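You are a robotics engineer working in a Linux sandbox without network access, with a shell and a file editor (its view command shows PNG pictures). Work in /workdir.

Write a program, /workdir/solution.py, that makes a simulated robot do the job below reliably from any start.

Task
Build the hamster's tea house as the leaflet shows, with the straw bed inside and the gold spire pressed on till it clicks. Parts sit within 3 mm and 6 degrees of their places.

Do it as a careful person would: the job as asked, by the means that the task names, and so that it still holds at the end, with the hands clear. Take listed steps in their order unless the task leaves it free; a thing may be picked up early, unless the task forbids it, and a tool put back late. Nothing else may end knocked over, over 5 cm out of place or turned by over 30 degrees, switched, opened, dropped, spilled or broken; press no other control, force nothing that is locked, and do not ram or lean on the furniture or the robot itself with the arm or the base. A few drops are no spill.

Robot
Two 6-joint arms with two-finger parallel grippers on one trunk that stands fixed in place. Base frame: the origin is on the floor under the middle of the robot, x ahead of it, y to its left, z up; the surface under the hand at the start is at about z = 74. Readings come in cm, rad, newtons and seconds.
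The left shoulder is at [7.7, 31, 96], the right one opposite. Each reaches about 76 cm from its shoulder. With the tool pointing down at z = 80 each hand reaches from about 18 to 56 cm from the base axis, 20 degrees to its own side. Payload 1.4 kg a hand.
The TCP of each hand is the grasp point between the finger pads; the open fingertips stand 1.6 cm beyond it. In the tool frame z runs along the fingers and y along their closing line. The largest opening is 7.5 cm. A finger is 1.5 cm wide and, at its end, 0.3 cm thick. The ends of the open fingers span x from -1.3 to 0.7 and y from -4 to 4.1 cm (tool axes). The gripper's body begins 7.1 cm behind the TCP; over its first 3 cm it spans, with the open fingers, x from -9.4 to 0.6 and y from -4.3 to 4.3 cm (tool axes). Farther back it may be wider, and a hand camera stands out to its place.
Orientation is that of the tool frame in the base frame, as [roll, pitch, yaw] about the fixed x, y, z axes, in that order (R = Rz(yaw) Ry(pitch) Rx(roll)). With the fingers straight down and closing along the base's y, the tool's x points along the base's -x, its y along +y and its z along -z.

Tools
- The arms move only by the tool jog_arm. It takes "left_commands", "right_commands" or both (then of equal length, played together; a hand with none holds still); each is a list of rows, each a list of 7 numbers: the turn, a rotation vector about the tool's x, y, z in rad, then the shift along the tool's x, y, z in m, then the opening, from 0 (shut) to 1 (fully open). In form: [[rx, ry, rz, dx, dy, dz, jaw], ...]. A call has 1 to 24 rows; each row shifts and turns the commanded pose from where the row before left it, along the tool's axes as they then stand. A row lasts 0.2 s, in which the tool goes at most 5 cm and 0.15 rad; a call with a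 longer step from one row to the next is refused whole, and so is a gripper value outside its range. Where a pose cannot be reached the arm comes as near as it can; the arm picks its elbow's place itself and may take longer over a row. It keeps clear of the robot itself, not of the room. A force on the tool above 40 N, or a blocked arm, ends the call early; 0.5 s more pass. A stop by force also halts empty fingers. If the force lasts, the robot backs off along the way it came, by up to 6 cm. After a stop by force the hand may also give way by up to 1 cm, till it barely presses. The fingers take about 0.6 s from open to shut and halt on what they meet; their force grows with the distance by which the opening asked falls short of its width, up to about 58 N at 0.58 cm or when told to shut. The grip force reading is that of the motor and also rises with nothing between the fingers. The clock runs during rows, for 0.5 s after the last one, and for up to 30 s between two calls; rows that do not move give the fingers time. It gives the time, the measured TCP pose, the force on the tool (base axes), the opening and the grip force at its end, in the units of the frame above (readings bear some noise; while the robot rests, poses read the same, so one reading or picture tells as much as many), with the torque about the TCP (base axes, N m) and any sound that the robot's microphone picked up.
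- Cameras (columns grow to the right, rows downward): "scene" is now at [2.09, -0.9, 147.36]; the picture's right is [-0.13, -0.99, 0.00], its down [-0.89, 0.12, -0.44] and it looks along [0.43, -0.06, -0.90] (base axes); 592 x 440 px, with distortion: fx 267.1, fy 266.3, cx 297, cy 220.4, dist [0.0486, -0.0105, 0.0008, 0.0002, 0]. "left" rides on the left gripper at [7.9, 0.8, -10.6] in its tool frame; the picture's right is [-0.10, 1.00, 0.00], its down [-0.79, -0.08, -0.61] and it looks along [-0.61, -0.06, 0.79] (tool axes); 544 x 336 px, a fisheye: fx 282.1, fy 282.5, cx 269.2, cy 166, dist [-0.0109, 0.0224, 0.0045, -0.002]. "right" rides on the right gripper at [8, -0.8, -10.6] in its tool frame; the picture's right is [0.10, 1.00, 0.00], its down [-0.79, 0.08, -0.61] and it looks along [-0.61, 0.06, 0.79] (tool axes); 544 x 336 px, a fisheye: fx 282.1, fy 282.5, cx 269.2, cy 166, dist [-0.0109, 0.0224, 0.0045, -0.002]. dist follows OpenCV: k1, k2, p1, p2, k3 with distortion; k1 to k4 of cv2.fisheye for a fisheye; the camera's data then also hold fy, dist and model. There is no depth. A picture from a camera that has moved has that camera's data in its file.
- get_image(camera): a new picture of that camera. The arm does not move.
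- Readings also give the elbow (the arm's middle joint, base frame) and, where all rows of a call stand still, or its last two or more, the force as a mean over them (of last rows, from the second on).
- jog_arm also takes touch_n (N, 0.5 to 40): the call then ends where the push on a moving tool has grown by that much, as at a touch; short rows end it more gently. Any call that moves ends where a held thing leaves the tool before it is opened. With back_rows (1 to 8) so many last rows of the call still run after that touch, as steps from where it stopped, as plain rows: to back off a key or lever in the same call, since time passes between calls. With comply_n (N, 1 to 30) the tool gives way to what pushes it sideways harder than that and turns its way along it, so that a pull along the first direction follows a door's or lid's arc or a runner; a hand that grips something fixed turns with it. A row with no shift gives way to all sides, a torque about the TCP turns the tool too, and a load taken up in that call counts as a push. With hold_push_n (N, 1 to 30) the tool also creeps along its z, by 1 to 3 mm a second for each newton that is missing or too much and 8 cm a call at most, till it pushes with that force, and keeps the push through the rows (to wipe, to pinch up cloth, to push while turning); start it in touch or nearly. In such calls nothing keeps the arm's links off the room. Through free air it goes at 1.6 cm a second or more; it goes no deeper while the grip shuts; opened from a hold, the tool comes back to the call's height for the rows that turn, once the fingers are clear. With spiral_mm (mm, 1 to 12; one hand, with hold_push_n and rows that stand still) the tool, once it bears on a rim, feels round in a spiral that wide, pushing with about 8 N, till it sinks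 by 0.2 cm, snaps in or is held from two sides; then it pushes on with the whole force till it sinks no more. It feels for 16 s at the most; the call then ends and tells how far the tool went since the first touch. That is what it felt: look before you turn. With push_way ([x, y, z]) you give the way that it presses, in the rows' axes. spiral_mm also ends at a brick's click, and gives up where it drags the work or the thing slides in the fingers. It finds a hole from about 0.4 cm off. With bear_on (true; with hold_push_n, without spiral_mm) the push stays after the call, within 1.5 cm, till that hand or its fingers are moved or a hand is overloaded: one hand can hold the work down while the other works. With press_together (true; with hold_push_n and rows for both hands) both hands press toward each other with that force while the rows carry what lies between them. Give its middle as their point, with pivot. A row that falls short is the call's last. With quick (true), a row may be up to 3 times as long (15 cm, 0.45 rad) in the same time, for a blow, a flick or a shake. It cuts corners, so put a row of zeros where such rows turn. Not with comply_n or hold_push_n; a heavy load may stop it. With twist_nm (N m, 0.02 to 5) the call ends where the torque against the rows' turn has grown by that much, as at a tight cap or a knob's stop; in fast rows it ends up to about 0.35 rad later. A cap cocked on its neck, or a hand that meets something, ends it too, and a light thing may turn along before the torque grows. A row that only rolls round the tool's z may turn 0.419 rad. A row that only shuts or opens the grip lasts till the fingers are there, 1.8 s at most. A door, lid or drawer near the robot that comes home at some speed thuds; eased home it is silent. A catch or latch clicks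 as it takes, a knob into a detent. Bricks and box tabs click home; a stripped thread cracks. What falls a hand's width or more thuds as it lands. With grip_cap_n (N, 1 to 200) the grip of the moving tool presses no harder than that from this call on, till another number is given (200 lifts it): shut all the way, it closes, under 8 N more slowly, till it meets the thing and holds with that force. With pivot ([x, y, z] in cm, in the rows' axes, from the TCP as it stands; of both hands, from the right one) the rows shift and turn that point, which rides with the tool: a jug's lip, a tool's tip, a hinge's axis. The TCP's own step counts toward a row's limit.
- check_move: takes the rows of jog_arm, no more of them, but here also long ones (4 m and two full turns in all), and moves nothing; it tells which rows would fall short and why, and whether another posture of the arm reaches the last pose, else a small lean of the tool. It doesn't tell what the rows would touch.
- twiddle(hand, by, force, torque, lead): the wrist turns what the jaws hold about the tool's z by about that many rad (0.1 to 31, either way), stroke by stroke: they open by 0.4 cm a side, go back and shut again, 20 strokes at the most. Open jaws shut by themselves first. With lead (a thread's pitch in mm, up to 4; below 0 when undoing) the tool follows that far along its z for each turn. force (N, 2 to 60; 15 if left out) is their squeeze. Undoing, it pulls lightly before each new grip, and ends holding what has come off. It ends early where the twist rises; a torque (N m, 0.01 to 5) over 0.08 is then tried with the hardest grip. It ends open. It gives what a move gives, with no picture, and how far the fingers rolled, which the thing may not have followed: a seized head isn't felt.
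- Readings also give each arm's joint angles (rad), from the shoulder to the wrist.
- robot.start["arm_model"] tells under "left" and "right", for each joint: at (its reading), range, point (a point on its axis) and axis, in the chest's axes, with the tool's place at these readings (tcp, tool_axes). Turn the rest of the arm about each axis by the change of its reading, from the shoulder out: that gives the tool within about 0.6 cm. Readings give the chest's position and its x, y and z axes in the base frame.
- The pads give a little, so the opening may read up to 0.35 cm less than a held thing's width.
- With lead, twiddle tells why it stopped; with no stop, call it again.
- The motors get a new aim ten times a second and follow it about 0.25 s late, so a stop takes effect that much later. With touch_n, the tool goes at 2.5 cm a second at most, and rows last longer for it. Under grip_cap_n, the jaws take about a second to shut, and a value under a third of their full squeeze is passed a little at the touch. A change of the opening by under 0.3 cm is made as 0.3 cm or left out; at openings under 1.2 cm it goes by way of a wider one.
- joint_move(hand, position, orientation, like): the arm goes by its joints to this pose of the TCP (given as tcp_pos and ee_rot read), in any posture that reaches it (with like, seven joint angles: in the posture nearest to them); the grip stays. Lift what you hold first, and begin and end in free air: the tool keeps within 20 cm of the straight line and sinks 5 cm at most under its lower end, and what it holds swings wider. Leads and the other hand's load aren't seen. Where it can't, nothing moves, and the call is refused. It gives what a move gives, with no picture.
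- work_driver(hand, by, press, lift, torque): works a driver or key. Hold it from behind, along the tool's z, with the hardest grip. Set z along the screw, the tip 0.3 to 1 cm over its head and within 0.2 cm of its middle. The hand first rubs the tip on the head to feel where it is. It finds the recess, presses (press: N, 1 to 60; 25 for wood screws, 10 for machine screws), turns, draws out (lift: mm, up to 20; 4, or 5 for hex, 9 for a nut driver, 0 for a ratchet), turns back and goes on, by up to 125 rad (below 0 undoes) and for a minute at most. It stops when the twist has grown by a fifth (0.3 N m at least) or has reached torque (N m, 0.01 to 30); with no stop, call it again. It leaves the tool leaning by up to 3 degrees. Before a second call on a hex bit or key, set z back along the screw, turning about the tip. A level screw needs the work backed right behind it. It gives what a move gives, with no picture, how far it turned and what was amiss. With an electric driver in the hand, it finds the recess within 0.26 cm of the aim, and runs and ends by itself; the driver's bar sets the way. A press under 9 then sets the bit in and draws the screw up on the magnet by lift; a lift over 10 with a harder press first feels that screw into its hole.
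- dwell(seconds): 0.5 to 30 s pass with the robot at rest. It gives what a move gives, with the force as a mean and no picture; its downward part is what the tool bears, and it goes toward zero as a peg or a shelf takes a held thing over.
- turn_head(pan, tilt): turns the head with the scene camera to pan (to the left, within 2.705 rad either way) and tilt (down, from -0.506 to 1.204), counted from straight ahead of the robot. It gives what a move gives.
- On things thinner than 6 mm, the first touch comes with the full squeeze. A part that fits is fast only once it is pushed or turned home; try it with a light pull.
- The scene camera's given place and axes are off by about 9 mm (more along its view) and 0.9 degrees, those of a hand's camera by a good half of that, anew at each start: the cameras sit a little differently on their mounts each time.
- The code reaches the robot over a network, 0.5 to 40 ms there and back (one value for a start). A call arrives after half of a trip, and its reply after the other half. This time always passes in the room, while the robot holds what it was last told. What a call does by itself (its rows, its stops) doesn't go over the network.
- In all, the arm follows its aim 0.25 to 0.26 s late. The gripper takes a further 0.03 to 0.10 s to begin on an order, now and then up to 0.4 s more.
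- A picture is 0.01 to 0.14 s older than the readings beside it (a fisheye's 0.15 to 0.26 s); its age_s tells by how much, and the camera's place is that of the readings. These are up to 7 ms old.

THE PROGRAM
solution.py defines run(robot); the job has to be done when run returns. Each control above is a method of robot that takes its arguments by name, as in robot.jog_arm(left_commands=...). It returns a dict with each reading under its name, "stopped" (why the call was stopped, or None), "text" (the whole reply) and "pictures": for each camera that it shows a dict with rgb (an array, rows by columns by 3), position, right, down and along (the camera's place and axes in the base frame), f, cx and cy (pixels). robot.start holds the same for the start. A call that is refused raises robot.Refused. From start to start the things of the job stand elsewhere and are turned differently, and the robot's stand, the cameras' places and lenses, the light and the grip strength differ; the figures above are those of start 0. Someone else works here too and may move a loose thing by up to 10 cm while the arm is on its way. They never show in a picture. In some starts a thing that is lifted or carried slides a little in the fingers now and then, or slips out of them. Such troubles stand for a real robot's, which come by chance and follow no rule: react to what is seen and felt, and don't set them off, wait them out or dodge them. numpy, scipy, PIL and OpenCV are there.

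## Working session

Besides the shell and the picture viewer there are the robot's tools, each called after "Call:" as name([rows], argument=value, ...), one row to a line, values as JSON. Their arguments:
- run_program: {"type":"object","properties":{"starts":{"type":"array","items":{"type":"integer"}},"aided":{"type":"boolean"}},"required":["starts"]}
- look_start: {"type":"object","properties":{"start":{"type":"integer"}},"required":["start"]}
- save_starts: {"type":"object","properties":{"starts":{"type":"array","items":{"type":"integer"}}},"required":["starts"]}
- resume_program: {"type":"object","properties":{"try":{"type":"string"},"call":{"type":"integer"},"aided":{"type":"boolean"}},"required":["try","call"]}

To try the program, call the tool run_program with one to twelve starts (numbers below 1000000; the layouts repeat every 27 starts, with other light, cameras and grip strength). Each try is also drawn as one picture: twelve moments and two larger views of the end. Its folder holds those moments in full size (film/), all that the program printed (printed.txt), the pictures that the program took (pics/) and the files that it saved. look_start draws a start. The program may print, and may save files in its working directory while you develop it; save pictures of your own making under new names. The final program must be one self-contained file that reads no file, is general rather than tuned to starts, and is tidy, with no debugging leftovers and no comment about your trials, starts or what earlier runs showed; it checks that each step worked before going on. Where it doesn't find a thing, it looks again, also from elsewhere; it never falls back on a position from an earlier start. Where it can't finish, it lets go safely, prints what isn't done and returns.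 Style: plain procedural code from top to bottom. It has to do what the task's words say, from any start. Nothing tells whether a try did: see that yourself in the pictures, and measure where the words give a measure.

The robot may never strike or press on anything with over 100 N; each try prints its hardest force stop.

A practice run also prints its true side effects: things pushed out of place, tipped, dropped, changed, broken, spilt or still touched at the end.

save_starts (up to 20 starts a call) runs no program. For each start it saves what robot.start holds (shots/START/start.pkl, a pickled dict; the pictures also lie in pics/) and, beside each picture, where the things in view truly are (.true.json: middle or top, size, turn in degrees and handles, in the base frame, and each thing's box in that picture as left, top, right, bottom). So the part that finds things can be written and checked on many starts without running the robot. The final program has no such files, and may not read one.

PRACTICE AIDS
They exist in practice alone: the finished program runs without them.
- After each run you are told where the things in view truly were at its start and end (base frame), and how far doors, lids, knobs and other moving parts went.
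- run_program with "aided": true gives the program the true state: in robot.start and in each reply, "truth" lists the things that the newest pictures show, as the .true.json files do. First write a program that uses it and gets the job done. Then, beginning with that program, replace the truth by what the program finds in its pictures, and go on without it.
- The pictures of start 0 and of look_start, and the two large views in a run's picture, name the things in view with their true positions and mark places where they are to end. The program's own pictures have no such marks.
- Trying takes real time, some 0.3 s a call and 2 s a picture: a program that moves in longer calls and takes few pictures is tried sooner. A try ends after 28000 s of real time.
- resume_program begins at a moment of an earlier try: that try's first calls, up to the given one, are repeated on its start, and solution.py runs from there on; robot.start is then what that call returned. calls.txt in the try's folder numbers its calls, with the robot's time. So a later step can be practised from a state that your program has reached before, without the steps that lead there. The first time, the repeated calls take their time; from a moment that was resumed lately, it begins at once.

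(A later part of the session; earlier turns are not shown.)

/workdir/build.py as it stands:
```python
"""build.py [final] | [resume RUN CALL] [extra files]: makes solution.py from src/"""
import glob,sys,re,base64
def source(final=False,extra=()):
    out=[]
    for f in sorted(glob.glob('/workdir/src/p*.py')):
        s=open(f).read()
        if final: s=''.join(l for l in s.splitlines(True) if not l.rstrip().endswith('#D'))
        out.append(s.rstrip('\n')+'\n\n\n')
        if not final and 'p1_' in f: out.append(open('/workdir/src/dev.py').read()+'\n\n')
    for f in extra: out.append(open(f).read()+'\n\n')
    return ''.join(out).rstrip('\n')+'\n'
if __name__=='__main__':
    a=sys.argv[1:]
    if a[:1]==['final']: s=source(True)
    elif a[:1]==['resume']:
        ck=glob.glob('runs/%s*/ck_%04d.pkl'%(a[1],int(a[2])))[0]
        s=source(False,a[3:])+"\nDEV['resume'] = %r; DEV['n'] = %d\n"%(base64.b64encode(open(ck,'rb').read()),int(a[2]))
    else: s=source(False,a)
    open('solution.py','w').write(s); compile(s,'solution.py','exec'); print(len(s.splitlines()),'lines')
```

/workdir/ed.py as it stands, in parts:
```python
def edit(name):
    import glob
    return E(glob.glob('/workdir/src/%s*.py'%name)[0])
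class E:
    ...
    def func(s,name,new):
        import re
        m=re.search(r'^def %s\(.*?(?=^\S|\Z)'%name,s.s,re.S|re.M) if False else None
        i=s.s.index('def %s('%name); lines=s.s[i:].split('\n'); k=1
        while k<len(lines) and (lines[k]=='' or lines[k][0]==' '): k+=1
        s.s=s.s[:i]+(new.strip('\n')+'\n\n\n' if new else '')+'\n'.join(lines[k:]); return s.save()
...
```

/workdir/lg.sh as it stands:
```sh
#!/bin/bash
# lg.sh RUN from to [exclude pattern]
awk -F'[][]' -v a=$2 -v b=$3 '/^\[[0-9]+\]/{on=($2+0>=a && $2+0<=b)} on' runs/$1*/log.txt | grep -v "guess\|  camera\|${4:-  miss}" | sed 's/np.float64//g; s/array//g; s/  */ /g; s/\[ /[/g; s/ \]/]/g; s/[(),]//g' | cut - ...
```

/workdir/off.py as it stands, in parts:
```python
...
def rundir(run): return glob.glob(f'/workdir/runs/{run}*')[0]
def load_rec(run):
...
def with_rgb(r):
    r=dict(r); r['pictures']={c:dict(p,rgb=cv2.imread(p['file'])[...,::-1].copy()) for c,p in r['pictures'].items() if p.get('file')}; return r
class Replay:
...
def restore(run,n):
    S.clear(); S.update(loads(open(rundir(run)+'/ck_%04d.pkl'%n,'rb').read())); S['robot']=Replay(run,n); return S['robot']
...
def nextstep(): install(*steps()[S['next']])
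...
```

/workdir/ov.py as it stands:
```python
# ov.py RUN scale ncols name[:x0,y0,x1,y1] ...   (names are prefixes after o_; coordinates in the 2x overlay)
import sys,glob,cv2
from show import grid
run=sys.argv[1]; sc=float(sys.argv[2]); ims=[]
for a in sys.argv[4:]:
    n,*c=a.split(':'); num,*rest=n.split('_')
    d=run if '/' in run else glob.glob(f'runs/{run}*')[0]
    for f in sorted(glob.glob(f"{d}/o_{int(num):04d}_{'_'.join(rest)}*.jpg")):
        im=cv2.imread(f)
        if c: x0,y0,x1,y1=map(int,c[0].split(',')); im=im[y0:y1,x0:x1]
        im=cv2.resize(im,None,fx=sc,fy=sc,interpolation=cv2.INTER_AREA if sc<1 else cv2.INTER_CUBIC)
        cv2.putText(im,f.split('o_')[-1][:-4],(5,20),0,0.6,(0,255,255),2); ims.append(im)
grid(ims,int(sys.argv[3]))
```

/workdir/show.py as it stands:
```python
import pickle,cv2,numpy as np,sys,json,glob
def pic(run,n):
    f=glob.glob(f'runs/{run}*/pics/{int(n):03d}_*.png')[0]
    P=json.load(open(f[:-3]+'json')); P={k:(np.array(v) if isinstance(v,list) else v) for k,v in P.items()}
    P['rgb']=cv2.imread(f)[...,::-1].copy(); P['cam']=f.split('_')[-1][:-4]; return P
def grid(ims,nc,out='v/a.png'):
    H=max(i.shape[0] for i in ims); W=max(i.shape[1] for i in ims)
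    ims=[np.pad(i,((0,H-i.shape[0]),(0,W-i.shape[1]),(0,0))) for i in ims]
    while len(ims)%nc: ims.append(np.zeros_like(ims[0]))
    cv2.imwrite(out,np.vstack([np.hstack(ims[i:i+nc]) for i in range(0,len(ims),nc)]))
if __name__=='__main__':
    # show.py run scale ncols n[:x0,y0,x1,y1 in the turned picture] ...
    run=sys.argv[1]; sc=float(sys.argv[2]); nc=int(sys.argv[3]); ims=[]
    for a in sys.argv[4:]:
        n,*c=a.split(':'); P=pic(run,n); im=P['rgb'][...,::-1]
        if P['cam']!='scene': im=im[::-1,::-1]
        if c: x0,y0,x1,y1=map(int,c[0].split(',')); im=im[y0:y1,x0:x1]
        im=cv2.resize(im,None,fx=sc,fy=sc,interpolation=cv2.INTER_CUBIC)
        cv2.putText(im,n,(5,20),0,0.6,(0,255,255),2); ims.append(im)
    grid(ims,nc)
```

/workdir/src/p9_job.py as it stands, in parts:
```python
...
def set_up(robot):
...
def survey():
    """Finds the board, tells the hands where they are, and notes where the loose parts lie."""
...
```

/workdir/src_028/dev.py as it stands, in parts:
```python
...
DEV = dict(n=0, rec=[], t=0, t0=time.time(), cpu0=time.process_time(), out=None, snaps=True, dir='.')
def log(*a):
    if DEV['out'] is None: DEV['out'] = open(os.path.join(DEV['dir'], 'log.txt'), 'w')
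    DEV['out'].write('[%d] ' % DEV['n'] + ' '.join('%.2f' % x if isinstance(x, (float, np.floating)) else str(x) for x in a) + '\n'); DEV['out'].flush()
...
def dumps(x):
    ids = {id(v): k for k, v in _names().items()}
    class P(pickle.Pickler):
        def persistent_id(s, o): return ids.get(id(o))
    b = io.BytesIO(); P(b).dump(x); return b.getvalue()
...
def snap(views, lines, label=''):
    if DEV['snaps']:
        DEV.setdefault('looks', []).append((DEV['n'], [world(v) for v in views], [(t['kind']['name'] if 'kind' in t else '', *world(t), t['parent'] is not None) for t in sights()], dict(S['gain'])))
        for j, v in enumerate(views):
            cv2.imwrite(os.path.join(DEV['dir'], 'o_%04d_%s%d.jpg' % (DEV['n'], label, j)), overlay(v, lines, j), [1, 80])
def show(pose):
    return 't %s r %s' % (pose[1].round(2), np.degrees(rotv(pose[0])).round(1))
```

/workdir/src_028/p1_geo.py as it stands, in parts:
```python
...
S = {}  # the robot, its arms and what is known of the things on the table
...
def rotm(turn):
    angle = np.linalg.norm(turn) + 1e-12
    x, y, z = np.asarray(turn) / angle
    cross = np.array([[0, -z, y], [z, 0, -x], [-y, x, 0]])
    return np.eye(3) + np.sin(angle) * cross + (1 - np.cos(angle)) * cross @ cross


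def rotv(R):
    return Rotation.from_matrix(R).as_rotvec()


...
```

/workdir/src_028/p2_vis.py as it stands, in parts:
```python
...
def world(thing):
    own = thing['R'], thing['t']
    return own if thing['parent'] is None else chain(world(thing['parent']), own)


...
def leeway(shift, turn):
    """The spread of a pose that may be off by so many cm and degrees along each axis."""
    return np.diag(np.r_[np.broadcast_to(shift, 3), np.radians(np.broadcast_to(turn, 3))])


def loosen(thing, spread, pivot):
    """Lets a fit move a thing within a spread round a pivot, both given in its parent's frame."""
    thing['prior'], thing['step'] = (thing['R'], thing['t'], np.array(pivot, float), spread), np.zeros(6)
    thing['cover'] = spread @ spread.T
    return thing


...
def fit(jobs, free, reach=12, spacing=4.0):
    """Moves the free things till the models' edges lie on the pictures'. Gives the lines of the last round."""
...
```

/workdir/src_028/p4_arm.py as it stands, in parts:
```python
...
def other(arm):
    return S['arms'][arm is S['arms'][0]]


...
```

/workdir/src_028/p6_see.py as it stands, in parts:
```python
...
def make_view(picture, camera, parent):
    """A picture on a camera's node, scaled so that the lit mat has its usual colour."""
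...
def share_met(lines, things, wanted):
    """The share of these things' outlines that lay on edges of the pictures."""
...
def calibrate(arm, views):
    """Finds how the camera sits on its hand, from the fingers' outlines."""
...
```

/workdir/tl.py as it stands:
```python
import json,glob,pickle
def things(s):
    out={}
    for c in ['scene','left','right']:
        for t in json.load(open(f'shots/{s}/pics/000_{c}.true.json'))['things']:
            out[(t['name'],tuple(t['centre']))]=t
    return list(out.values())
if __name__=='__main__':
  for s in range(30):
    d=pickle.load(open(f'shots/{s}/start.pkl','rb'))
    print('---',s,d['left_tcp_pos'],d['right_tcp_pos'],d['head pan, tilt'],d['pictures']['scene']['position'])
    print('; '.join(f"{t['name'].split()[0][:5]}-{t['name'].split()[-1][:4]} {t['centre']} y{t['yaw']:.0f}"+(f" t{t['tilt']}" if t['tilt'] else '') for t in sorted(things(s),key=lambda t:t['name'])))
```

```bash
cd /workdir; grep -h "mount" runs/02[4-8]*/log.txt | sed 's/  */ /g' | awk '{print}' | sort -k4 -n | head -20; grep -h mount runs/02[4-8]*/log.txt | wc -l; ls runs/028_start55/o_00* | head -8
cat > m1.py <<'E'
from off import *
def mount_views(run):
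    """views and arm at each calibrate call"""
    R=Replay(run); got=[]
    g=globals(); old=g['calibrate']
    class Done(Exception): pass
    def cal(arm,views):
        got.append((arm['name'],dict(arm['eye']),[dict(p) for p in arm['fingers']+arm['body']],views,world(arm['tool'])))
        OLD(arm,views)
        if len(got)==2: raise Done
    g['calibrate']=cal
    try: set_up(R); survey()
    except (Done,Diverged) as e: pass
    g['calibrate']=old
    return got
def OLD(arm,views):
    pieces = arm['fingers'] + arm['body']
    loosen(arm['eye'], leeway(0.45, 0.6), arm['eye']['t'])
    fit([(view, pieces, arm['fingers']) for view in views], [arm['eye']], 24)
if __name__=='__main__':
    out=[]
    for d in sorted(glob.glob('runs/02[4-8]_*')):
        run=d.split('/')[1]
        try: rec=load_rec(run)
        except Exception as e: print(run,e); continue
        if min(rec)!=0: continue
        st=with_rgb(rec[0][2])
        for name in ('left','right'):
            ns=[n for n in sorted(rec) if rec[n][0]=='get_image' and rec[n][1].get('camera')==name]
            if not ns: continue
            r=with_rgb(rec[ns[0]][2]); prev=rec[ns[0]-1][2]
            out.append((run,name,st,r['pictures'][name],prev[name+'_finger_gap']))
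    pickle.dump(out,open('v/mounts.pkl','wb')); print(len(out))
E
time python3 m1.py
```

```text
[14] mount left 0.48 [-0.51 -0.07 0.03 -0. -0.01 -0.01]
[14] mount left 0.83 [ 0.11 -0.21 -0.35 0. -0. 0. ]
[21] mount right 0.83 [-0.12 -0.47 0.18 0.01 0. -0.01]
[14] mount left 0.85 [ 0.11 -0.21 -0.35 0. -0. 0. ]
[14] mount left 0.85 [ 0.11 -0.22 -0.35 0. -0. 0. ]
[14] mount left 0.86 [ 0.29 -0.02 0.07 -0.01 0. -0. ]
[14] mount left 0.86 [ 0.49 -0.2 -0.68 -0. 0. 0. ]
[21] mount right 0.86 [ 0.5 -0.06 0.17 -0.01 0.01 -0. ]
[21] mount right 0.86 [-0.09 -0.04 -0.13 0. 0. -0.02]
[21] mount right 0.86 [-0.14 -0.03 0.28 -0. 0. -0.01]
[21] mount right 0.86 [-0.14 -0.03 0.28 -0. 0. -0.01]
[21] mount right 0.86 [-0.14 -0.04 0.28 -0. 0. -0.01]
[21] mount right 0.86 [-0.16 -0.61 -0.31 0.01 0. -0.01]
[14] mount left 0.87 [ 0.5 0.29 -0.69 -0.01 0.01 -0. ]
[14] mount left 0.87 [-0. -0.08 -0.52 0. 0.01 0. ]
[14] mount left 0.87 [-0.17 0.33 -0.66 -0.01 -0.01 0.01]
[14] mount left 0.87 [-0.2 -0.26 -0.4 -0. 0.01 0. ]
[14] mount left 0.87 [-0.2 -0.26 -0.4 -0. 0.01 0. ]
[14] mount left 0.87 [-0.26 0.44 -0.66 -0. 0. -0. ]
[14] mount left 0.87 [-0.26 0.44 -0.66 -0. 0. -0. ]
44
runs/028_start55/o_0010_scene0.jpg
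runs/028_start55/o_0014_mount0.jpg
runs/028_start55/o_0014_mount1.jpg
runs/028_start55/o_0016_0.jpg
runs/028_start55/o_0021_mount0.jpg
runs/028_start55/o_0021_mount1.jpg
runs/028_start55/o_0023_0.jpg
runs/028_start55/o_0030_0.jpg
026_start60 [Errno 2] No such file or directory: '/workdir/runs/026_start60/rec.pkl'
44
real	0m7.180s
user	0m3.409s
sys	0m0.601s
```

```bash
cd /workdir; cat > e9.py <<'E'
from ed import edit
edit('p6').func('calibrate','''def calibrate(arm, views):
    """Finds how the camera sits on its hand, from the fingers' outlines. Tells how well they fit."""
    eye, pieces = arm['eye'], arm['fingers'] + arm['body']
    R, t, best = eye['R'], eye['t'], (-1, None)
    for offset in [(0, 0, 0)] + [(x, y, z) for x, y in ((0, 0), (0, 0.6), (0, -0.6), (0.6, 0), (-0.6, 0)) for z in (0.9, -0.9)]:
        eye['R'], eye['t'] = R, t + R @ offset
        loosen(eye, leeway(0.45, 0.6), eye['t'])
        lines = fit([(view, pieces, arm['fingers']) for view in views], [eye], 24)
        share = share_met(lines, pieces, pieces)
        log('mount', arm['name'], offset, share, eye['t'] - t, rotv(eye['R'] @ R.T) * 57)  #D
        if share > best[0]:
            best = share, dict(eye)
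        if share > 0.78:
            break
    eye.update(best[1])
    snap(views, lines, 'mount')  #D
    return best[0]
''')
E
python3 e9.py; cat ed.py; cat > m2.py <<'E'
from off import *
M=pickle.load(open('v/mounts.pkl','rb')); seen=set(); rng=np.random.default_rng(int(sys.argv[1]))
class Rb: pass
for run,name,st,pic,gap in M:
    key=(run.split('start')[1],name)
    if key in seen: continue
    seen.add(key)
    rb=Rb(); rb.start=st; set_up(rb); arm=S['arms'][name=='right']
    views=[make_view(st['pictures'][name],name,arm['eye']),make_view(pic,name,arm['eye'])]
    R0,t0=arm['eye']['R'],arm['eye']['t']
    s=calibrate(arm,views); Rt,tt=arm['eye']['R'],arm['eye']['t']
    res=[]
    for k in range(4):
        arm['eye']['R']=rotm(rng.normal(size=3)*0.008)@Rt; arm['eye']['t']=tt+Rt@(rng.normal(size=3)*[.45,.45,.9])
        s2=calibrate(arm,views); res.append('%.2f/%.2f'%(s2,np.linalg.norm(arm['eye']['t']-tt)))
    print(key,'%.2f'%s,(tt-t0)@R0,rotv(R0.T@Rt)*57,res,flush=True)
E
time python3 m2.py 0
```

```text
def edit(name):
    import glob
    return E(glob.glob('/workdir/src/%s*.py'%name)[0])
class E:
    def __init__(s,p): s.p=p; s.s=open(p).read()
    def sub(s,a,b):
        assert s.s.count(a)==1,(s.s.count(a),a); s.s=s.s.replace(a,b); return s.save()
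    def span(s,a,b,new):
        i=s.s.index(a); j=s.s.index(b,i+1) if b else len(s.s); s.s=s.s[:i]+new+s.s[j:]; return s.save()
    def func(s,name,new):
        import re
        m=re.search(r'^def %s\(.*?(?=^\S|\Z)'%name,s.s,re.S|re.M) if False else None
        i=s.s.index('def %s('%name); lines=s.s[i:].split('\n'); k=1
        while k<len(lines) and (lines[k]=='' or lines[k][0]==' '): k+=1
        s.s=s.s[:i]+(new.strip('\n')+'\n\n\n' if new else '')+'\n'.join(lines[k:]); return s.save()
    def save(s): open(s.p,'w').write(s.s); return s
('60', 'left') 0.85 [-0.22  0.14 -0.33] [-0.14 -0.22 -0.03] ['0.85/0.03', '0.85/0.01', '0.86/0.06', '0.85/0.03']
('60', 'right') 0.89 [-0.37 -0.29 -0.05] [ 0.01  0.24 -0.69] ['0.89/0.09', '0.89/0.07', '0.88/0.02', '0.87/0.03']
('73', 'left') 0.88 [ 0.34  0.51 -0.44] [-0.33  0.15  1.06] ['0.88/0.04', '0.87/0.02', '0.88/0.05', '0.88/0.03']
('73', 'right') 0.86 [-0.05 -0.06  0.31] [ 0.04  0.45 -0.49] ['0.86/0.01', '0.86/0.03', '0.86/0.02', '0.85/0.04']
('87', 'left') 0.87 [-0.24  0.42 -0.18] [0.4  0.14 0.16] ['0.87/0.06', '0.87/0.01', '0.87/0.05', '0.88/0.05']
('87', 'right') 0.91 [ 0.11 -0.01 -0.52] [ 0.76  0.23 -0.28] ['0.91/0.03', '0.91/0.07', '0.91/0.02', '0.91/0.03']
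('91', 'left') 0.87 [ 0.47  0.57 -0.39] [0.15 0.19 0.07] ['0.88/0.05', '0.88/0.04', '0.88/0.07', '0.86/0.05']
('91', 'right') 0.92 [ 0.27 -0.23  0.84] [ 0.24 -0.19  0.17] ['0.92/0.04', '0.92/0.00', '0.92/0.02', '0.91/0.02']
('100', 'left') 0.87 [-0.08  0.33 -0.41] [ 0.31 -0.14  0.07] ['0.89/0.03', '0.88/0.02', '0.87/0.01', '0.88/0.02']
('100', 'right') 0.90 [0.19 0.16 0.36] [ 0.09  0.21 -0.41] ['0.90/0.00', '0.90/0.02', '0.89/0.06', '0.90/0.10']
('114', 'left') 0.88 [-0.47  0.21  1.05] [ 0.2  -0.21 -0.49] ['0.88/0.01', '0.89/0.03', '0.88/0.02', '0.89/0.04']
('114', 'right') 0.88 [-0.22  0.12  0.11] [ 0.45 -0.05 -0.27] ['0.87/0.02', '0.87/0.01', '0.87/0.02', '0.87/0.11']
('118', 'left') 0.86 [-0.05 -0.27 -0.12] [0.11 0.38 0.22] ['0.85/0.05', '0.86/0.02', '0.86/0.02', '0.86/0.01']
('118', 'right') 0.90 [0.22 0.09 0.08] [ 0.17  0.26 -0.09] ['0.90/0.02', '0.90/0.01', '0.90/0.01', '0.90/0.01']
('55', 'left') 0.88 [0.44 0.14 1.86] [-0.41  0.32  0.11] ['0.87/0.03', '0.87/0.00', '0.87/0.01', '0.88/0.02']
('55', 'right') 0.85 [-0.04  0.15 -0.05] [ 0.24  0.58 -0.87] ['0.87/0.04', '0.87/0.05', '0.87/0.06', '0.87/0.07']
('58', 'left') 0.92 [ 0.38 -0.25  0.46] [0.71 0.05 0.66] ['0.93/0.02', '0.92/0.02', '0.92/0.07', '0.92/0.03']
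('58', 'right') 0.86 [-0.62  0.27 -0.19] [ 0.15 -0.23 -0.64] ['0.86/0.01', '0.86/0.03', '0.86/0.02', '0.87/0.02']
('62', 'left') 0.90 [ 0.01  0.46 -0.21] [-0.34 -0.33  0.33] ['0.90/0.04', '0.91/0.05', '0.90/0.02', '0.91/0.04']
('62', 'right') 0.86 [-0.01 -0.5  -0.17] [0.5  0.28 0.2 ] ['0.86/0.02', '0.86/0.02', '0.86/0.08', '0.86/0.02']
('65', 'left') 0.86 [-0.24  0.05 -0.82] [0.22 0.09 0.26] ['0.87/0.02', '0.86/0.02', '0.86/0.00', '0.86/0.02']
('65', 'right') 0.87 [-0.22  0.13 -0.3 ] [0.13 0.02 0.52] ['0.87/0.04', '0.87/0.02', '0.87/0.03', '0.87/0.02']
('75', 'left') 0.89 [-0.3   0.24 -0.56] [-0.02  0.13 -0.11] ['0.89/0.01', '0.89/0.03', '0.89/0.01', '0.89/0.01']
('75', 'right') 0.92 [ 0.19 -0.21  1.48] [-0.07  0.03  0.26] ['0.92/0.01', '0.92/0.01', '0.92/0.03', '0.92/0.02']
('78', 'left') 0.88 [ 0.01  0.1  -0.08] [ 0.29  0.   -0.2 ] ['0.89/0.02', '0.88/0.02', '0.89/0.07', '0.89/0.04']
('78', 'right') 0.83 [-0.48 -0.05  0.19] [ 0.14 -0.2  -0.54] ['0.83/0.02', '0.83/0.09', '0.82/0.06', '0.83/0.04']
('83', 'left') 0.89 [ 0.12 -0.49 -0.67] [0.7  0.02 0.38] ['0.89/0.01', '0.88/0.03', '0.88/0.05', '0.89/0.03']
('83', 'right') 0.89 [-0.32  0.06 -0.77] [ 0.28 -0.12 -1.11] ['0.89/0.06', '0.89/0.01', '0.89/0.01', '0.89/0.05']
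('90', 'left') 0.90 [ 0.04 -0.11  0.07] [ 0.39 -0.07  0.08] ['0.91/0.00', '0.91/0.03', '0.90/0.05', '0.91/0.01']
('90', 'right') 0.87 [0.39 0.46 0.31] [-0.02  0.35 -0.19] ['0.87/0.03', '0.87/0.03', '0.87/0.02', '0.88/0.01']
('94', 'left') 0.88 [ 0.24  0.01 -0.87] [0.49 0.41 0.08] ['0.87/0.02', '0.89/0.02', '0.89/0.06', '0.90/0.07']
('94', 'right') 0.91 [ 0.    0.06 -1.28] [ 0.7  -0.09 -0.08] ['0.91/0.04', '0.91/0.03', '0.91/0.04', '0.90/0.05']
real	0m15.099s
user	0m29.075s
sys	0m0.176s
```

```bash
cd /workdir; grep "=====" runs/028_start78/log.txt | cut -c1-60; ./lg.sh 028_start78 765 900 'miss \|widen\|follow' 200 | head -90
```

```text
[24] ===== surveyed robot t 40.10 real 51.69 cpu 5.64
[30] ===== step 0 bed robot t 47.00 real 66.68 cpu 8.58
[111] ===== step 1 post robot t 137.60 real 215.70 cpu 21.04
[157] ===== step 2 post robot t 201.20 real 314.64 cpu 26.33
[221] ===== step 3 post robot t 280.30 real 455.16 cpu 32.64
[272] ===== step 4 post robot t 341.10 real 562.32 cpu 39.43
[344] ===== step 5 wall robot t 426.40 real 723.49 cpu 49.43
[402] ===== step 6 wall robot t 502.70 real 894.65 cpu 57.54
[497] ===== step 7 wall robot t 617.70 real 1157.20 cpu 75.6
[603] ===== step 8 wall robot t 730.70 real 1376.12 cpu 90.9
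[680] ===== step 9 railing robot t 811.70 real 1554.45 cpu 1
[773] ===== step 10 railing robot t 923.90 real 1727.18 cpu 
[2618] ===== end robot t 2844.30 real 5570.31 cpu 410.94
[767] look ['right' 0.71 [0.04 -0.01 0.04 0.13 -0.01 -0.13] 'left' 0.72 [-0.  -0.  0.  0.01 -0.  0.01]]
[767] part railing 0.76 [0.01 0. 0.02 -0.1 0.63 0.06] t [-6.73 5.02 0.27] r [-0.6 -1.6 -179.6]
[767] lowered 0.07 [0.03 -0.02 -0.07 0.98 -0.38 -0.34]
[773] look ['right' 0.78 [0.03 0.02 0.11 0.13 -0.12 -0.02] 'left' 0.76 [0.01 0.  -0.01 0.01 -0.  -0.]]
[773] part railing 0.89 [-0. -0.02 -0.02 0.09 0.24 0.19] t [-6.7 4.98 0.18] r [-0.4 0.1 -179.8]
[773] placed 0.89 [0. 0.02 0.02 -0.09 -0.24 -0.19]
[773] ===== step 10 railing robot t 923.90 real 1727.18 cpu 117.05
[773] plan right 2.01 open 2.80 lean 0.00 t [-8. -32.5 3.75] r [127.3 127.3 0.] to t [-6.7 -5. 0.2] r [0. 0. 180.] 1.0 0
[779] look ['right' 0.94 [0.13 -0.03 0.01 0.02 -0.4  -0.43]]
[779] part railing 0.91 [0.05 -0.01 -0. -0.33 -1.03 0.13] t [-7.94 -32.51 -0.] r [-0.3 -1. 0.1]
[782] look ['right' 0.87 [0.01 0.01 -0.01 -0.04 0.05 -0.09]]
[782] part railing 0.91 [-0.04 -0.02 -0. -0.25 0.58 -0.21] t [-7.98 -32.54 -0.01] r [-0.6 -0.5 -0.1]
[787] gap 0.52 force 29.50
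[791] watch None
[793] look ['right' 0.66 [-0.22 0.08 -0.23 -0.18 0.4  0.45]]
[793] part railing 0.81 [-0.07 -0.01 0.04 0.18 -1.17 -0.38] t [-7.2 -4.56 2.9] r [-0.7 2.1 -179.5]
[793] line up False 0 [0.76 -0.21 -1.25 -0.66 -1.23 -0.51]
[797] look ['right' 0.63 [0.22 -0.25 0.01 -0.08 -0.15 -0.55]]
[797] part railing 0.70 [0.01 0. 0.02 0.03 0.25 0.01] t [-6.26 -5.12 1.46] r [-0.9 0.4 179.7]
[797] line up False 1 [-0.18 0.34 0.19 0.92 -0.25 0.35]
[802] look ['right' 0.63 [-0.1  0.16 0.17 0.18 -0.02 0.26]]
[802] part railing 0.77 [-0.02 -0. 0. 0.06 -0.34 -0.03] t [-6.45 -4.58 1.87] r [-0.4 -2.6 179.6]
[802] line up False 2 [0.02 -0.2 -0.22 -0.97 -0.53 0.32]
[807] look ['right' 0.64 [0.  -0.05 -0.15 -0.18 0.14 0.1]]
[807] part railing 0.58 [0.01 0. 0.01 -0.05 0.04 0.01] t [-6.57 -4.92 1.39] r [0.3 -1. 179.7]
[807] line up False 3 [0.14 0.15 0.26 0.02 -1.02 0.33]
[807] lower 1.19 [-0.13 -0.08 -1.19 -0.66 -0.22 0.33] F [0.8 0.8 -0.2]
[808] lower 1.17 [-0.11 -0.06 -1.17 -0.62 -0.27 0.33] F [-0.3 0.3 0.9]
[809] lower 1.17 [-0.11 -0.06 -1.17 -0.62 -0.27 0.32] F [0.8 1.3 -0.5]
[810] lower 1.17 [-0.11 -0.06 -1.17 -0.62 -0.27 0.3] F [1.4 0.7 -0.1]
[811] lower 1.00 [-0.02 0.02 -1. -0.38 -0.55 0.31] F [0.0 2.2 -0.1]
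[812] lower 0.86 [0.06 0.08 -0.86 -0.18 -0.77 0.31] F [0.3 0.3 1.2]
[813] lower 0.86 [0.05 0.08 -0.86 -0.18 -0.77 0.27] F [-0.5 -0.5 0.5]
[814] lower 0.86 [0.05 0.08 -0.86 -0.18 -0.77 0.27] F [0.3 1.8 0.9]
[815] lower 0.84 [0.13 0.16 -0.84 -0.01 -0.94 0.28] F [-1.0 0.2 0.8]
[816] lower 0.84 [0.11 0.14 -0.84 -0.05 -0.9 0.28] F [0.5 -0.7 1.8]
[817] lower 0.84 [0.11 0.14 -0.84 -0.05 -0.9 0.28] F [-0.5 -0.7 1.8]
[818] lower 0.84 [0.11 0.14 -0.84 -0.05 -0.9 0.28] F [0.8 -0.2 1.3]
[821] look ['right' 0.62 [0.06 0.06 0.07 0.12 -0.17 -0.01]]
[821] part railing 0.52 [0. -0. 0.02 0.08 -0.08 -0.05] t [-6.73 -5.07 1.08] r [1. -0.4 179.8]
[821] lowered 0.88 [0.03 0.07 -0.88 -0.23 -0.64 0.23]
[825] look ['right' 0.64 [0.05 0.05 0.12 0.18 -0.23 -0.03]]
[825] part railing 0.69 [-0.04 0. 0.06 0.06 -0.02 -0.18] t [-6.64 -4.95 2.39] r [0.9 -0.3 179.9]
[825] line up False 0 [0.21 0.18 -0.74 0.46 -1.4 0.08]
[828] look ['right' 0.63 [-0.1  -0.08 -0.12 -0.18 0.25 -0.03]]
[828] part railing 0.59 [0.01 0. -0.01 0.05 0.33 0.01] t [-6.6 -4.95 1.61] r [-0.4 -0.8 179.9]
[828] line up False 1 [0.17 0.18 0.04 0.15 -0.58 0.11]
[831] look ['right' 0.65 [0.05 0.04 -0.  0.08 -0.09 0.03]]
[831] part railing 0.70 [-0. 0. -0. 0.05 -0.03 -0.01] t [-6.41 -4.81 1.6] r [-1. -1.4 179.9]
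[831] line up False 2 [-0.03 0.03 0.06 -0.19 -0.18 0.09]
[831] lower 1.40 [-0.29 -0.19 -1.4 -0.87 0.63 0.09] F [-1.5 0.2 -1.0]
[832] lower 1.40 [-0.3 -0.18 -1.4 -0.84 0.65 0.09] F [-1.1 0.5 0.4]
[833] lower 1.29 [-0.29 -0.18 -1.29 -0.79 0.59 0.09] F [0.6 -0.9 -1.1]
[834] lower 1.16 [-0.19 -0.09 -1.16 -0.57 0.33 0.09] F [0.9 1.0 0.8]
[835] lower 1.10 [-0.16 -0.07 -1.1 -0.5 0.24 0.12] F [0.3 0.0 0.8]
[836] lower 0.96 [-0.05 0.02 -0.96 -0.25 -0.05 0.12] F [1.2 0.2 0.0]
[837] lower 0.86 [0.01 0.07 -0.86 -0.1 -0.23 0.12] F [-0.1 0.7 -0.8]
[838] lower 0.86 [0. 0.06 -0.86 -0.12 -0.21 0.12] F [1.5 1.8 1.1]
[839] lower 0.86 [0.01 0.07 -0.86 -0.1 -0.23 0.12] F [1.3 1.1 0.4]
[840] lower 0.86 [0.01 0.07 -0.86 -0.1 -0.23 0.12] F [1.0 0.3 0.7]
[841] lower 0.86 [0.01 0.07 -0.86 -0.1 -0.23 0.12] F [1.0 0.2 0.3]
[842] lower 0.81 [0.06 0.11 -0.81 -0.01 -0.34 0.17] F [-0.8 -0.3 2.4]
[843] lower 0.81 [0.06 0.11 -0.81 -0.01 -0.34 0.17] F [-0.1 0.8 2.2]
[844] lower 0.82 [0.08 0.13 -0.82 0.03 -0.39 0.17] F [-0.8 -1.3 0.6]
[845] lower 0.78 [0.15 0.18 -0.78 0.25 -0.64 0.17] F [0.3 -0.5 2.3]
[846] lower 0.78 [0.14 0.17 -0.78 0.25 -0.64 0.17] F [1.2 0.5 2.0]
[847] lower 0.78 [0.13 0.17 -0.78 0.25 -0.64 0.15] F [-0.3 0.7 1.9]
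[848] lower 0.80 [0.15 0.2 -0.8 0.38 -0.65 0.12] F [1.9 0.2 1.1]
[849] lower 0.80 [0.15 0.2 -0.8 0.38 -0.65 0.12] F [1.4 0.6 1.9]
[850] lower 0.82 [0.16 0.22 -0.82 0.45 -0.74 0.09] F [-0.4 -1.0 -0.6]
[851] lower 0.83 [0.15 0.21 -0.83 0.5 -0.79 0.09] F [1.4 3.1 0.5]
[854] look ['right' 0.61 [0.08 0.07 0.02 0.06 -0.05 0.05]]
[854] part railing 0.54 [0. 0. -0. 0.01 -0.12 -0.01] t [-6.78 -5.14 1.05] r [1.2 0.5 180.]
[854] lowered 0.85 [0.08 0.14 -0.85 0.33 -0.76 0.03]
[858] look ['right' 0.66 [0.03 0.04 0.12 0.12 -0.14 -0.06]]
[858] part railing 0.70 [-0.02 0. 0.02 -0.08 -0.16 -0.1] t [-6.57 -4.93 2.38] r [-0.9 0.1 -180.]
[858] line up False 0 [0.22 0.2 -0.73 0.64 -1.37 -0.02]
[862] look ['right' 0.62 [-0.19 -0.15 -0.17 -0.29 0.39 0.01]]
[862] part railing 0.58 [0.01 0. -0. 0.02 0.03 -0.01] t [-6.5 -4.88 1.66] r [0.3 1. -180.]
[862] line up False 1 [0.15 0.15 -0.01 0.05 -0.6 -0.04]
[869] look ['right' 0.63 [0.08 0.06 0.01 0.13 -0.15 0.03]]
[869] part railing 0.52 [-0.01 0. -0. 0.04 -0. 0.01] t [-6.24 -4.66 1.63] r [1.2 1.7 -180.]
[869] line up False 2 [-0.11 -0.06 0.02 -0.38 -0.06 -0.04]
[872] look ['right' 0.63 [-0.08 -0.06 0.  -0.13 0.16 -0.]]
[872] part railing 0.70 [0. -0. 0. 0.04 0.12 -0.03] t [-6.39 -4.79 1.64] r [0.8 1.1 -179.9]
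[872] line up False 3 [0.04 0.07 0.01 -0.02 -0.31 -0.06]
[872] lower 1.44 [-0.22 -0.16 -1.44 -0.7 0.5 -0.06] F [-0.7 -0.6 0.2]
[873] lower 1.32 [-0.09 -0.05 -1.32 -0.41 0.15 -0.06] F [-0.5 0.0 -1.1]
[874] lower 1.30 [-0.21 -0.14 -1.3 -0.62 0.4 -0.06] F [0.6 0.4 -0.3]
[875] lower 1.16 [-0.14 -0.09 -1.16 -0.44 0.18 -0.06] F [0.0 -0.7 0.3]
```

```bash
cd /workdir; python3 ov.py 028_start78 0.75 2 793 821 767; grep -c "watch None" runs/02[0-8]*/log.txt | grep -v ":0"; grep -B12 "watch None" runs/028*/log.txt | grep "plan\|watch None" | cut -c1-200
```

```text
runs/027_start87/log.txt:1
runs/028_start114/log.txt:2
runs/028_start58/log.txt:1
runs/028_start62/log.txt:1
runs/028_start65/log.txt:1
runs/028_start75/log.txt:1
runs/028_start78/log.txt:8
runs/028_start114/log.txt:[205] watch None
runs/028_start114/log.txt:[827] watch None
runs/028_start58/log.txt:[1020] watch None
runs/028_start62/log.txt:[1302] watch None
runs/028_start65/log.txt:[1119] watch None
runs/028_start75/log.txt:[959] watch None
runs/028_start78/log.txt:[791] watch None
runs/028_start78/log.txt:[1046] watch None
runs/028_start78/log.txt:[1291] watch None
runs/028_start78/log.txt:[1513] watch None
runs/028_start78/log.txt:[1734] watch None
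runs/028_start78/log.txt:[1972] watch None
runs/028_start78/log.txt:[2187] watch None
runs/028_start78/log.txt:[2389] watch None
```

View /workdir/v/a.png

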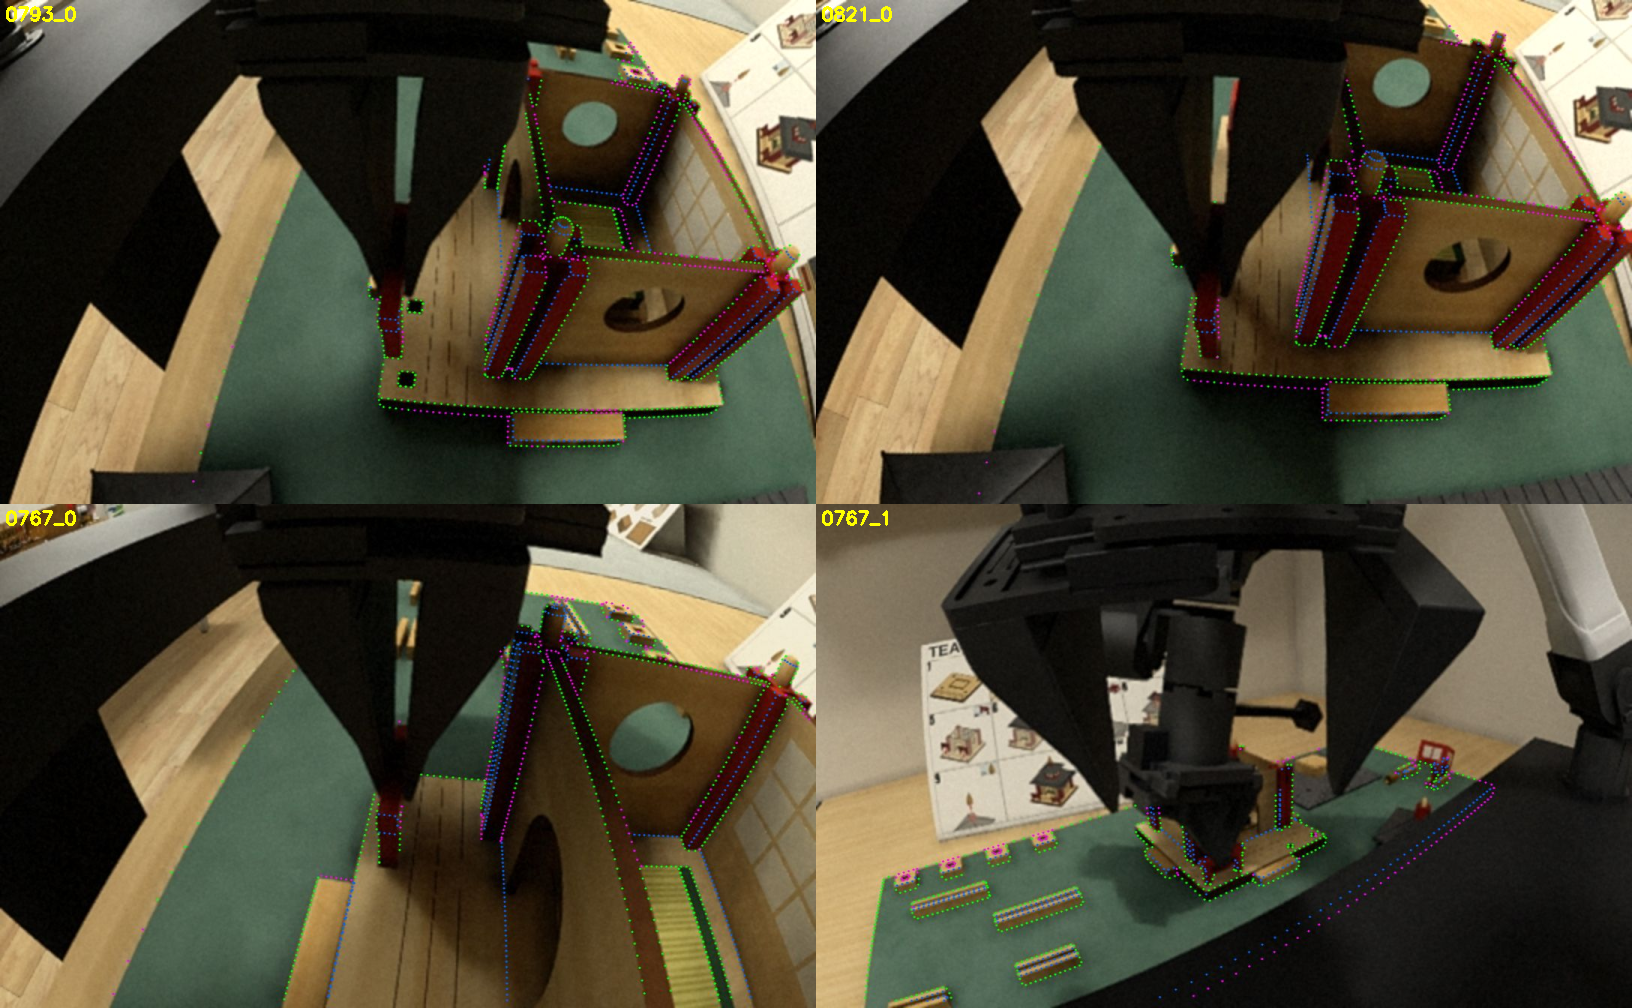

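```bash
cd /workdir; W=1 python3 zp.py 028_start78 railings:1 50 4 4 793 802 821 1000 1002 1003 1004; grep "lowered" runs/028_start78/log.txt | sed 's/  */ /g' | awk -F'[][]' '$2>790' | head -24; ls runs/028_start78/film; tail -30 runs/028_start78/printed.txt
```

```text
[821] lowered 0.88 [ 0.03 0.07 -0.88 -0.23 -0.64 0.23]
[854] lowered 0.85 [ 0.08 0.14 -0.85 0.33 -0.76 0.03]
[894] lowered 0.85 [-0.07 0. -0.85 0.53 -1.42 -0.17]
[924] lowered 0.86 [ 0.11 0.13 -0.86 0.52 -1.1 -0.45]
[950] lowered 0.78 [ 0.17 -0.06 -0.78 -0.1 -0.8 0.41]
[982] lowered 0.78 [ 0.2 0.25 -0.78 1.48 -1.11 0.17]
[1013] lowered 0.76 [ 0.16 0.09 -0.76 0.38 -0.19 0.18]
[1037] lowered 0.71 [ 0.04 0.2 -0.71 0.1 -0.33 0.06]
[1084] lowered 0.65 [-0.19 -0.07 -0.65 1.16 -0.64 0.06]
[1109] lowered 0.64 [ 0.1 0.17 -0.64 0.65 -0.08 0.06]
[1137] lowered 0.65 [ 0.06 0.12 -0.65 0.53 -0.17 0.07]
[1164] lowered 0.63 [ 0.26 0.07 -0.63 0.15 -0.06 -0. ]
[1187] lowered 0.60 [ 0.04 -0.06 -0.6 0.89 -0.6 -0.13]
[1223] lowered 0.58 [-0.04 0.12 -0.58 0.05 -0.03 -0.21]
[1249] lowered 0.58 [ 0.01 -0.18 -0.58 0.53 -0.41 0.15]
[1282] lowered 0.62 [-0.04 0.26 -0.62 1.29 -0.06 0.02]
[1316] lowered 0.54 [ 0.07 0.01 -0.54 0.47 -0.68 0.22]
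[1338] lowered 0.57 [ 0.08 0.03 -0.57 -0.27 -0.54 0.3 ]
[1374] lowered 0.59 [ 0.05 0.1 -0.59 0.95 -1.28 -0.1 ]
[1397] lowered 0.54 [ 0.3 0.24 -0.54 0.4 -0.82 0.57]
[1426] lowered 0.53 [-0.04 -0.1 -0.53 -0.19 -0.38 0.25]
[1448] lowered 0.54 [-0.13 0.02 -0.54 -0.26 0.07 0.33]
[1471] lowered 0.53 [ 0.05 -0.07 -0.53 -0.05 -0.43 0.33]
[1504] lowered 0.50 [-0.29 -0.07 -0.5 0.09 0.45 0.25]
00_0s.png
01_59s.png
02_134s.png
03_277s.png
04_524s.png
05_717s.png
06_1090s.png
07_1489s.png
08_1927s.png
09_2249s.png
10_2626s.png
11_2844s.png
Stopped: the railing does not go in. Not in place: railing, wide roof, storey, pointed roof, spire.
```

View /workdir/v/a.png

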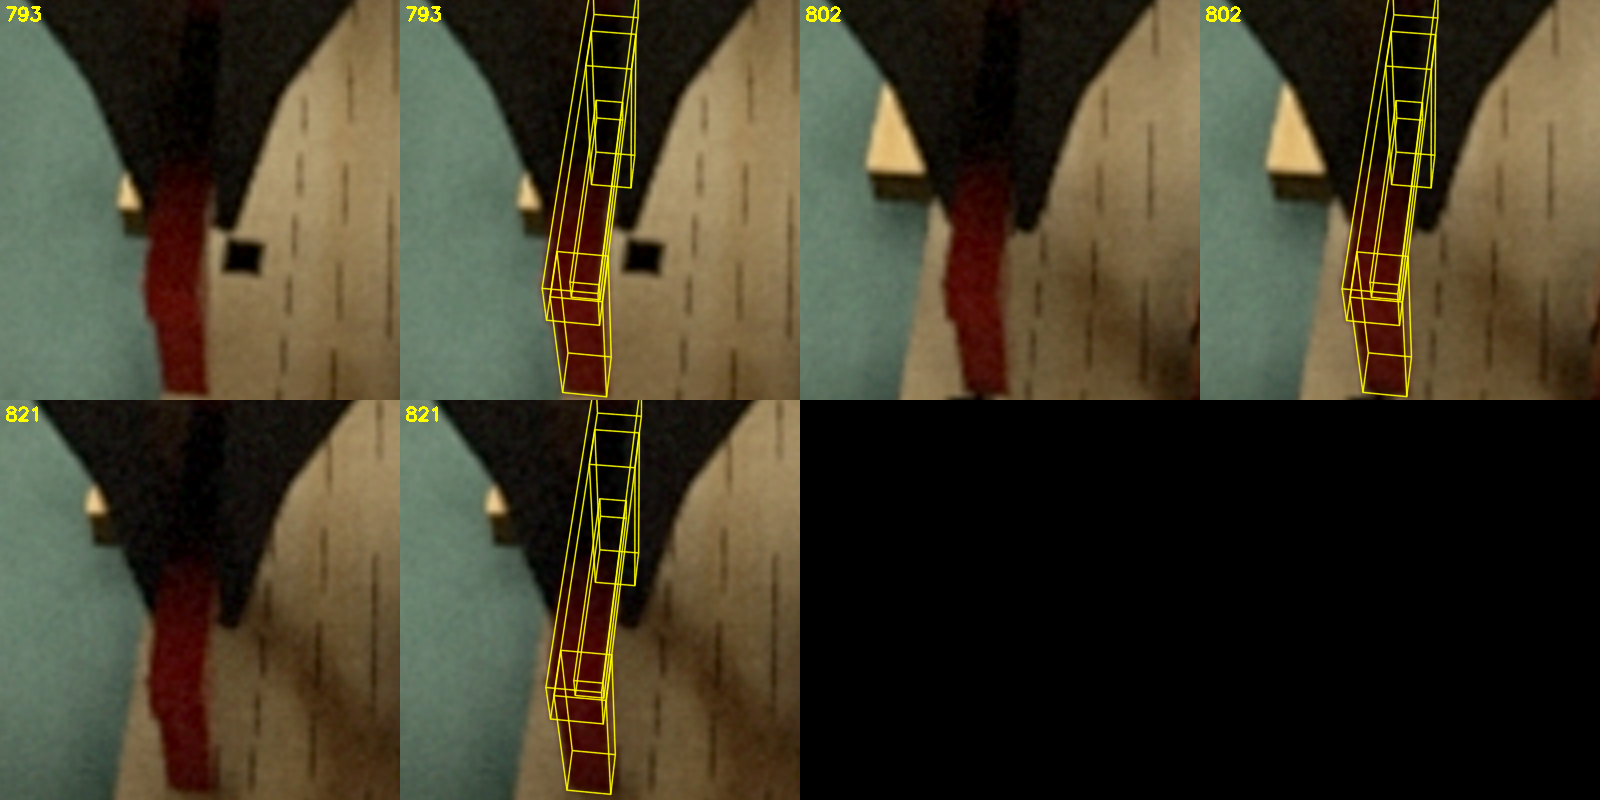

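```bash
cd /workdir; for r in 028_start114 028_start58 028_start62 028_start65 028_start75 028_start78 027_start87; do echo $r; awk '/=====/{c=$0} /watch None/{print substr(c,1,32), $1}' runs/$r/log.txt | head -2; done
cat > w1.py <<'E'
from off import *
class Done(Exception): pass
def to_watch(run,ck,n):
    restore(run,ck); g=globals(); old=g['watch']; got={}
    def w(arm,seat):
        if DEV['n']>=n-1: got.update(arm=arm,seat=seat); raise Done
        return old(arm,seat)
    g['watch']=w
    try: nextstep()
    except Done: pass
    finally: g['watch']=old
    return got['arm'],got['seat']
if __name__=='__main__':
  for run,n in [('028_start78',791),('028_start114',205),('028_start114',827),('028_start58',1020),('028_start62',1302),('028_start65',1119),('028_start75',959)]:
    ck=max(int(f[-8:-4]) for f in glob.glob(rundir(run)+'/ck_*') if int(f[-8:-4])<=n)
    arm,seat=to_watch(run,ck,n)
    open('v/w_%s_%d.pkl'%(run,n),'wb').write(dumps(({k:v for k,v in S.items() if k not in('robot','reply')},arm,seat)))
    print(run,n,arm['name'],arm['held']['kind']['name'],show(seat),'foot',arm['foot']+arm['fault'][6:9],'tool',show(world(arm['tool'])),'other',show(world(other(arm)['tool'])))
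E
time python3 w1.py
```

```text
028_start114
[35] ===== step 0 bed robot t 58 [205]
[808] ===== step 10 railing robo [827]
028_start58
[942] ===== step 14 spire robot  [1020]
028_start62
[1148] ===== step 14 spire robot [1302]
028_start65
[964] ===== step 14 spire robot  [1119]
028_start75
[944] ===== step 11 wide roof ro [959]
028_start78
[773] ===== step 10 railing robo [791]
[773] ===== step 10 railing robo [1046]
027_start87
[35] ===== step 0 bed robot t 60 [169]Traceback (most recent call last):
  File "/workdir/w1.py", line 16, in <module>
    arm,seat=to_watch(run,ck,n)
             ~~~~~~~~^^^^^^^^^^
  File "/workdir/w1.py", line 9, in to_watch
    try: nextstep()
         ~~~~~~~~^^
  File "/workdir/off.py", line 80, in nextstep
    def nextstep(): install(*steps()[S['next']])
                    ~~~~~~~^^^^^^^^^^^^^^^^^^^^^
  File "sol", line 2103, in install
  File "sol", line 2044, in bring
  File "sol", line 1930, in place
  File "sol", line 1880, in insert
off.Trouble: the railing does not go in

real	5m40.187s
user	6m3.108s
sys	0m12.124s
```

```bash
cd /workdir; sed -i 's/g=globals()/g=install.__globals__/' w1.py; time python3 w1.py
```

```text
028_start78 791 right railing t [-6.7 -5.   0.2] r [  0.   0. 180.] foot [-30.96 -21.    20.12] tool t [-6.94 -4.89  6.88] r [-126.7  127.5    0.8] other t [-23.37  15.44  19.57] r [ 38.6 142.9 -12. ]
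028_start114 205 right wall t [-8.2 33.5  0. ] r [0. 0. 0.] foot [-31.99 -20.6   20.21] tool t [-8.16 31.2   9.33] r [-111.9  111.7   28.3] other t [-10.81  53.51  23.32] r [  0.1 179.6  -0. ]
028_start114 827 right railing t [-6.7 -5.   0.2] r [  0.   0. 180.] foot [-31.67 -20.5   20.19] tool t [-6.81 -4.95  6.88] r [ 126.4 -127.9    0.1] other t [-24.01  16.43  19.82] r [ 38.5 142.3 -11.5]
028_start58 1020 left spire t [ 1.57  0.02 15.91] r [-0.1 -0.2 59.6] foot [-35.93  18.83  19.87] tool t [ 1.2  -0.71 20.91] r [-134.6  -77.5  -46.2] other t [-15.91 -55.79  23.3 ] r [  0.  179.5  -0.5]
028_start62 1302 left spire t [ 1.61  0.02 15.92] r [-0.2  0.1 30.6] foot [-36.21  33.92  20.03] tool t [ 0.71 -0.58 20.26] r [-156.7  -44.   -52.6] other t [-16.5  -41.17  23.08] r [  0.2 179.9   0.4]
028_start65 1119 right spire t [ 1.6  -0.11 15.92] r [ -0.2  -0.2 -30. ] foot [-42.57 -25.81  20.22] tool t [ 0.74  0.64 20.71] r [156.9 -42.9  53. ] other t [-21.56  49.07  23.2 ] r [  -0.3 -179.9   -0.2]
028_start75 959 right wide roof t [1.5  0.   7.75] r [  0.   0. 180.] foot [-46.15 -35.76  19.87] tool t [ 0.66 -0.04 13.58] r [ -1.  135.6  -0.2] other t [-22.88   5.21  19.54] r [ 38.5 142.8 -11.2]
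real	8m16.001s
user	10m13.366s
sys	0m2.198s
```

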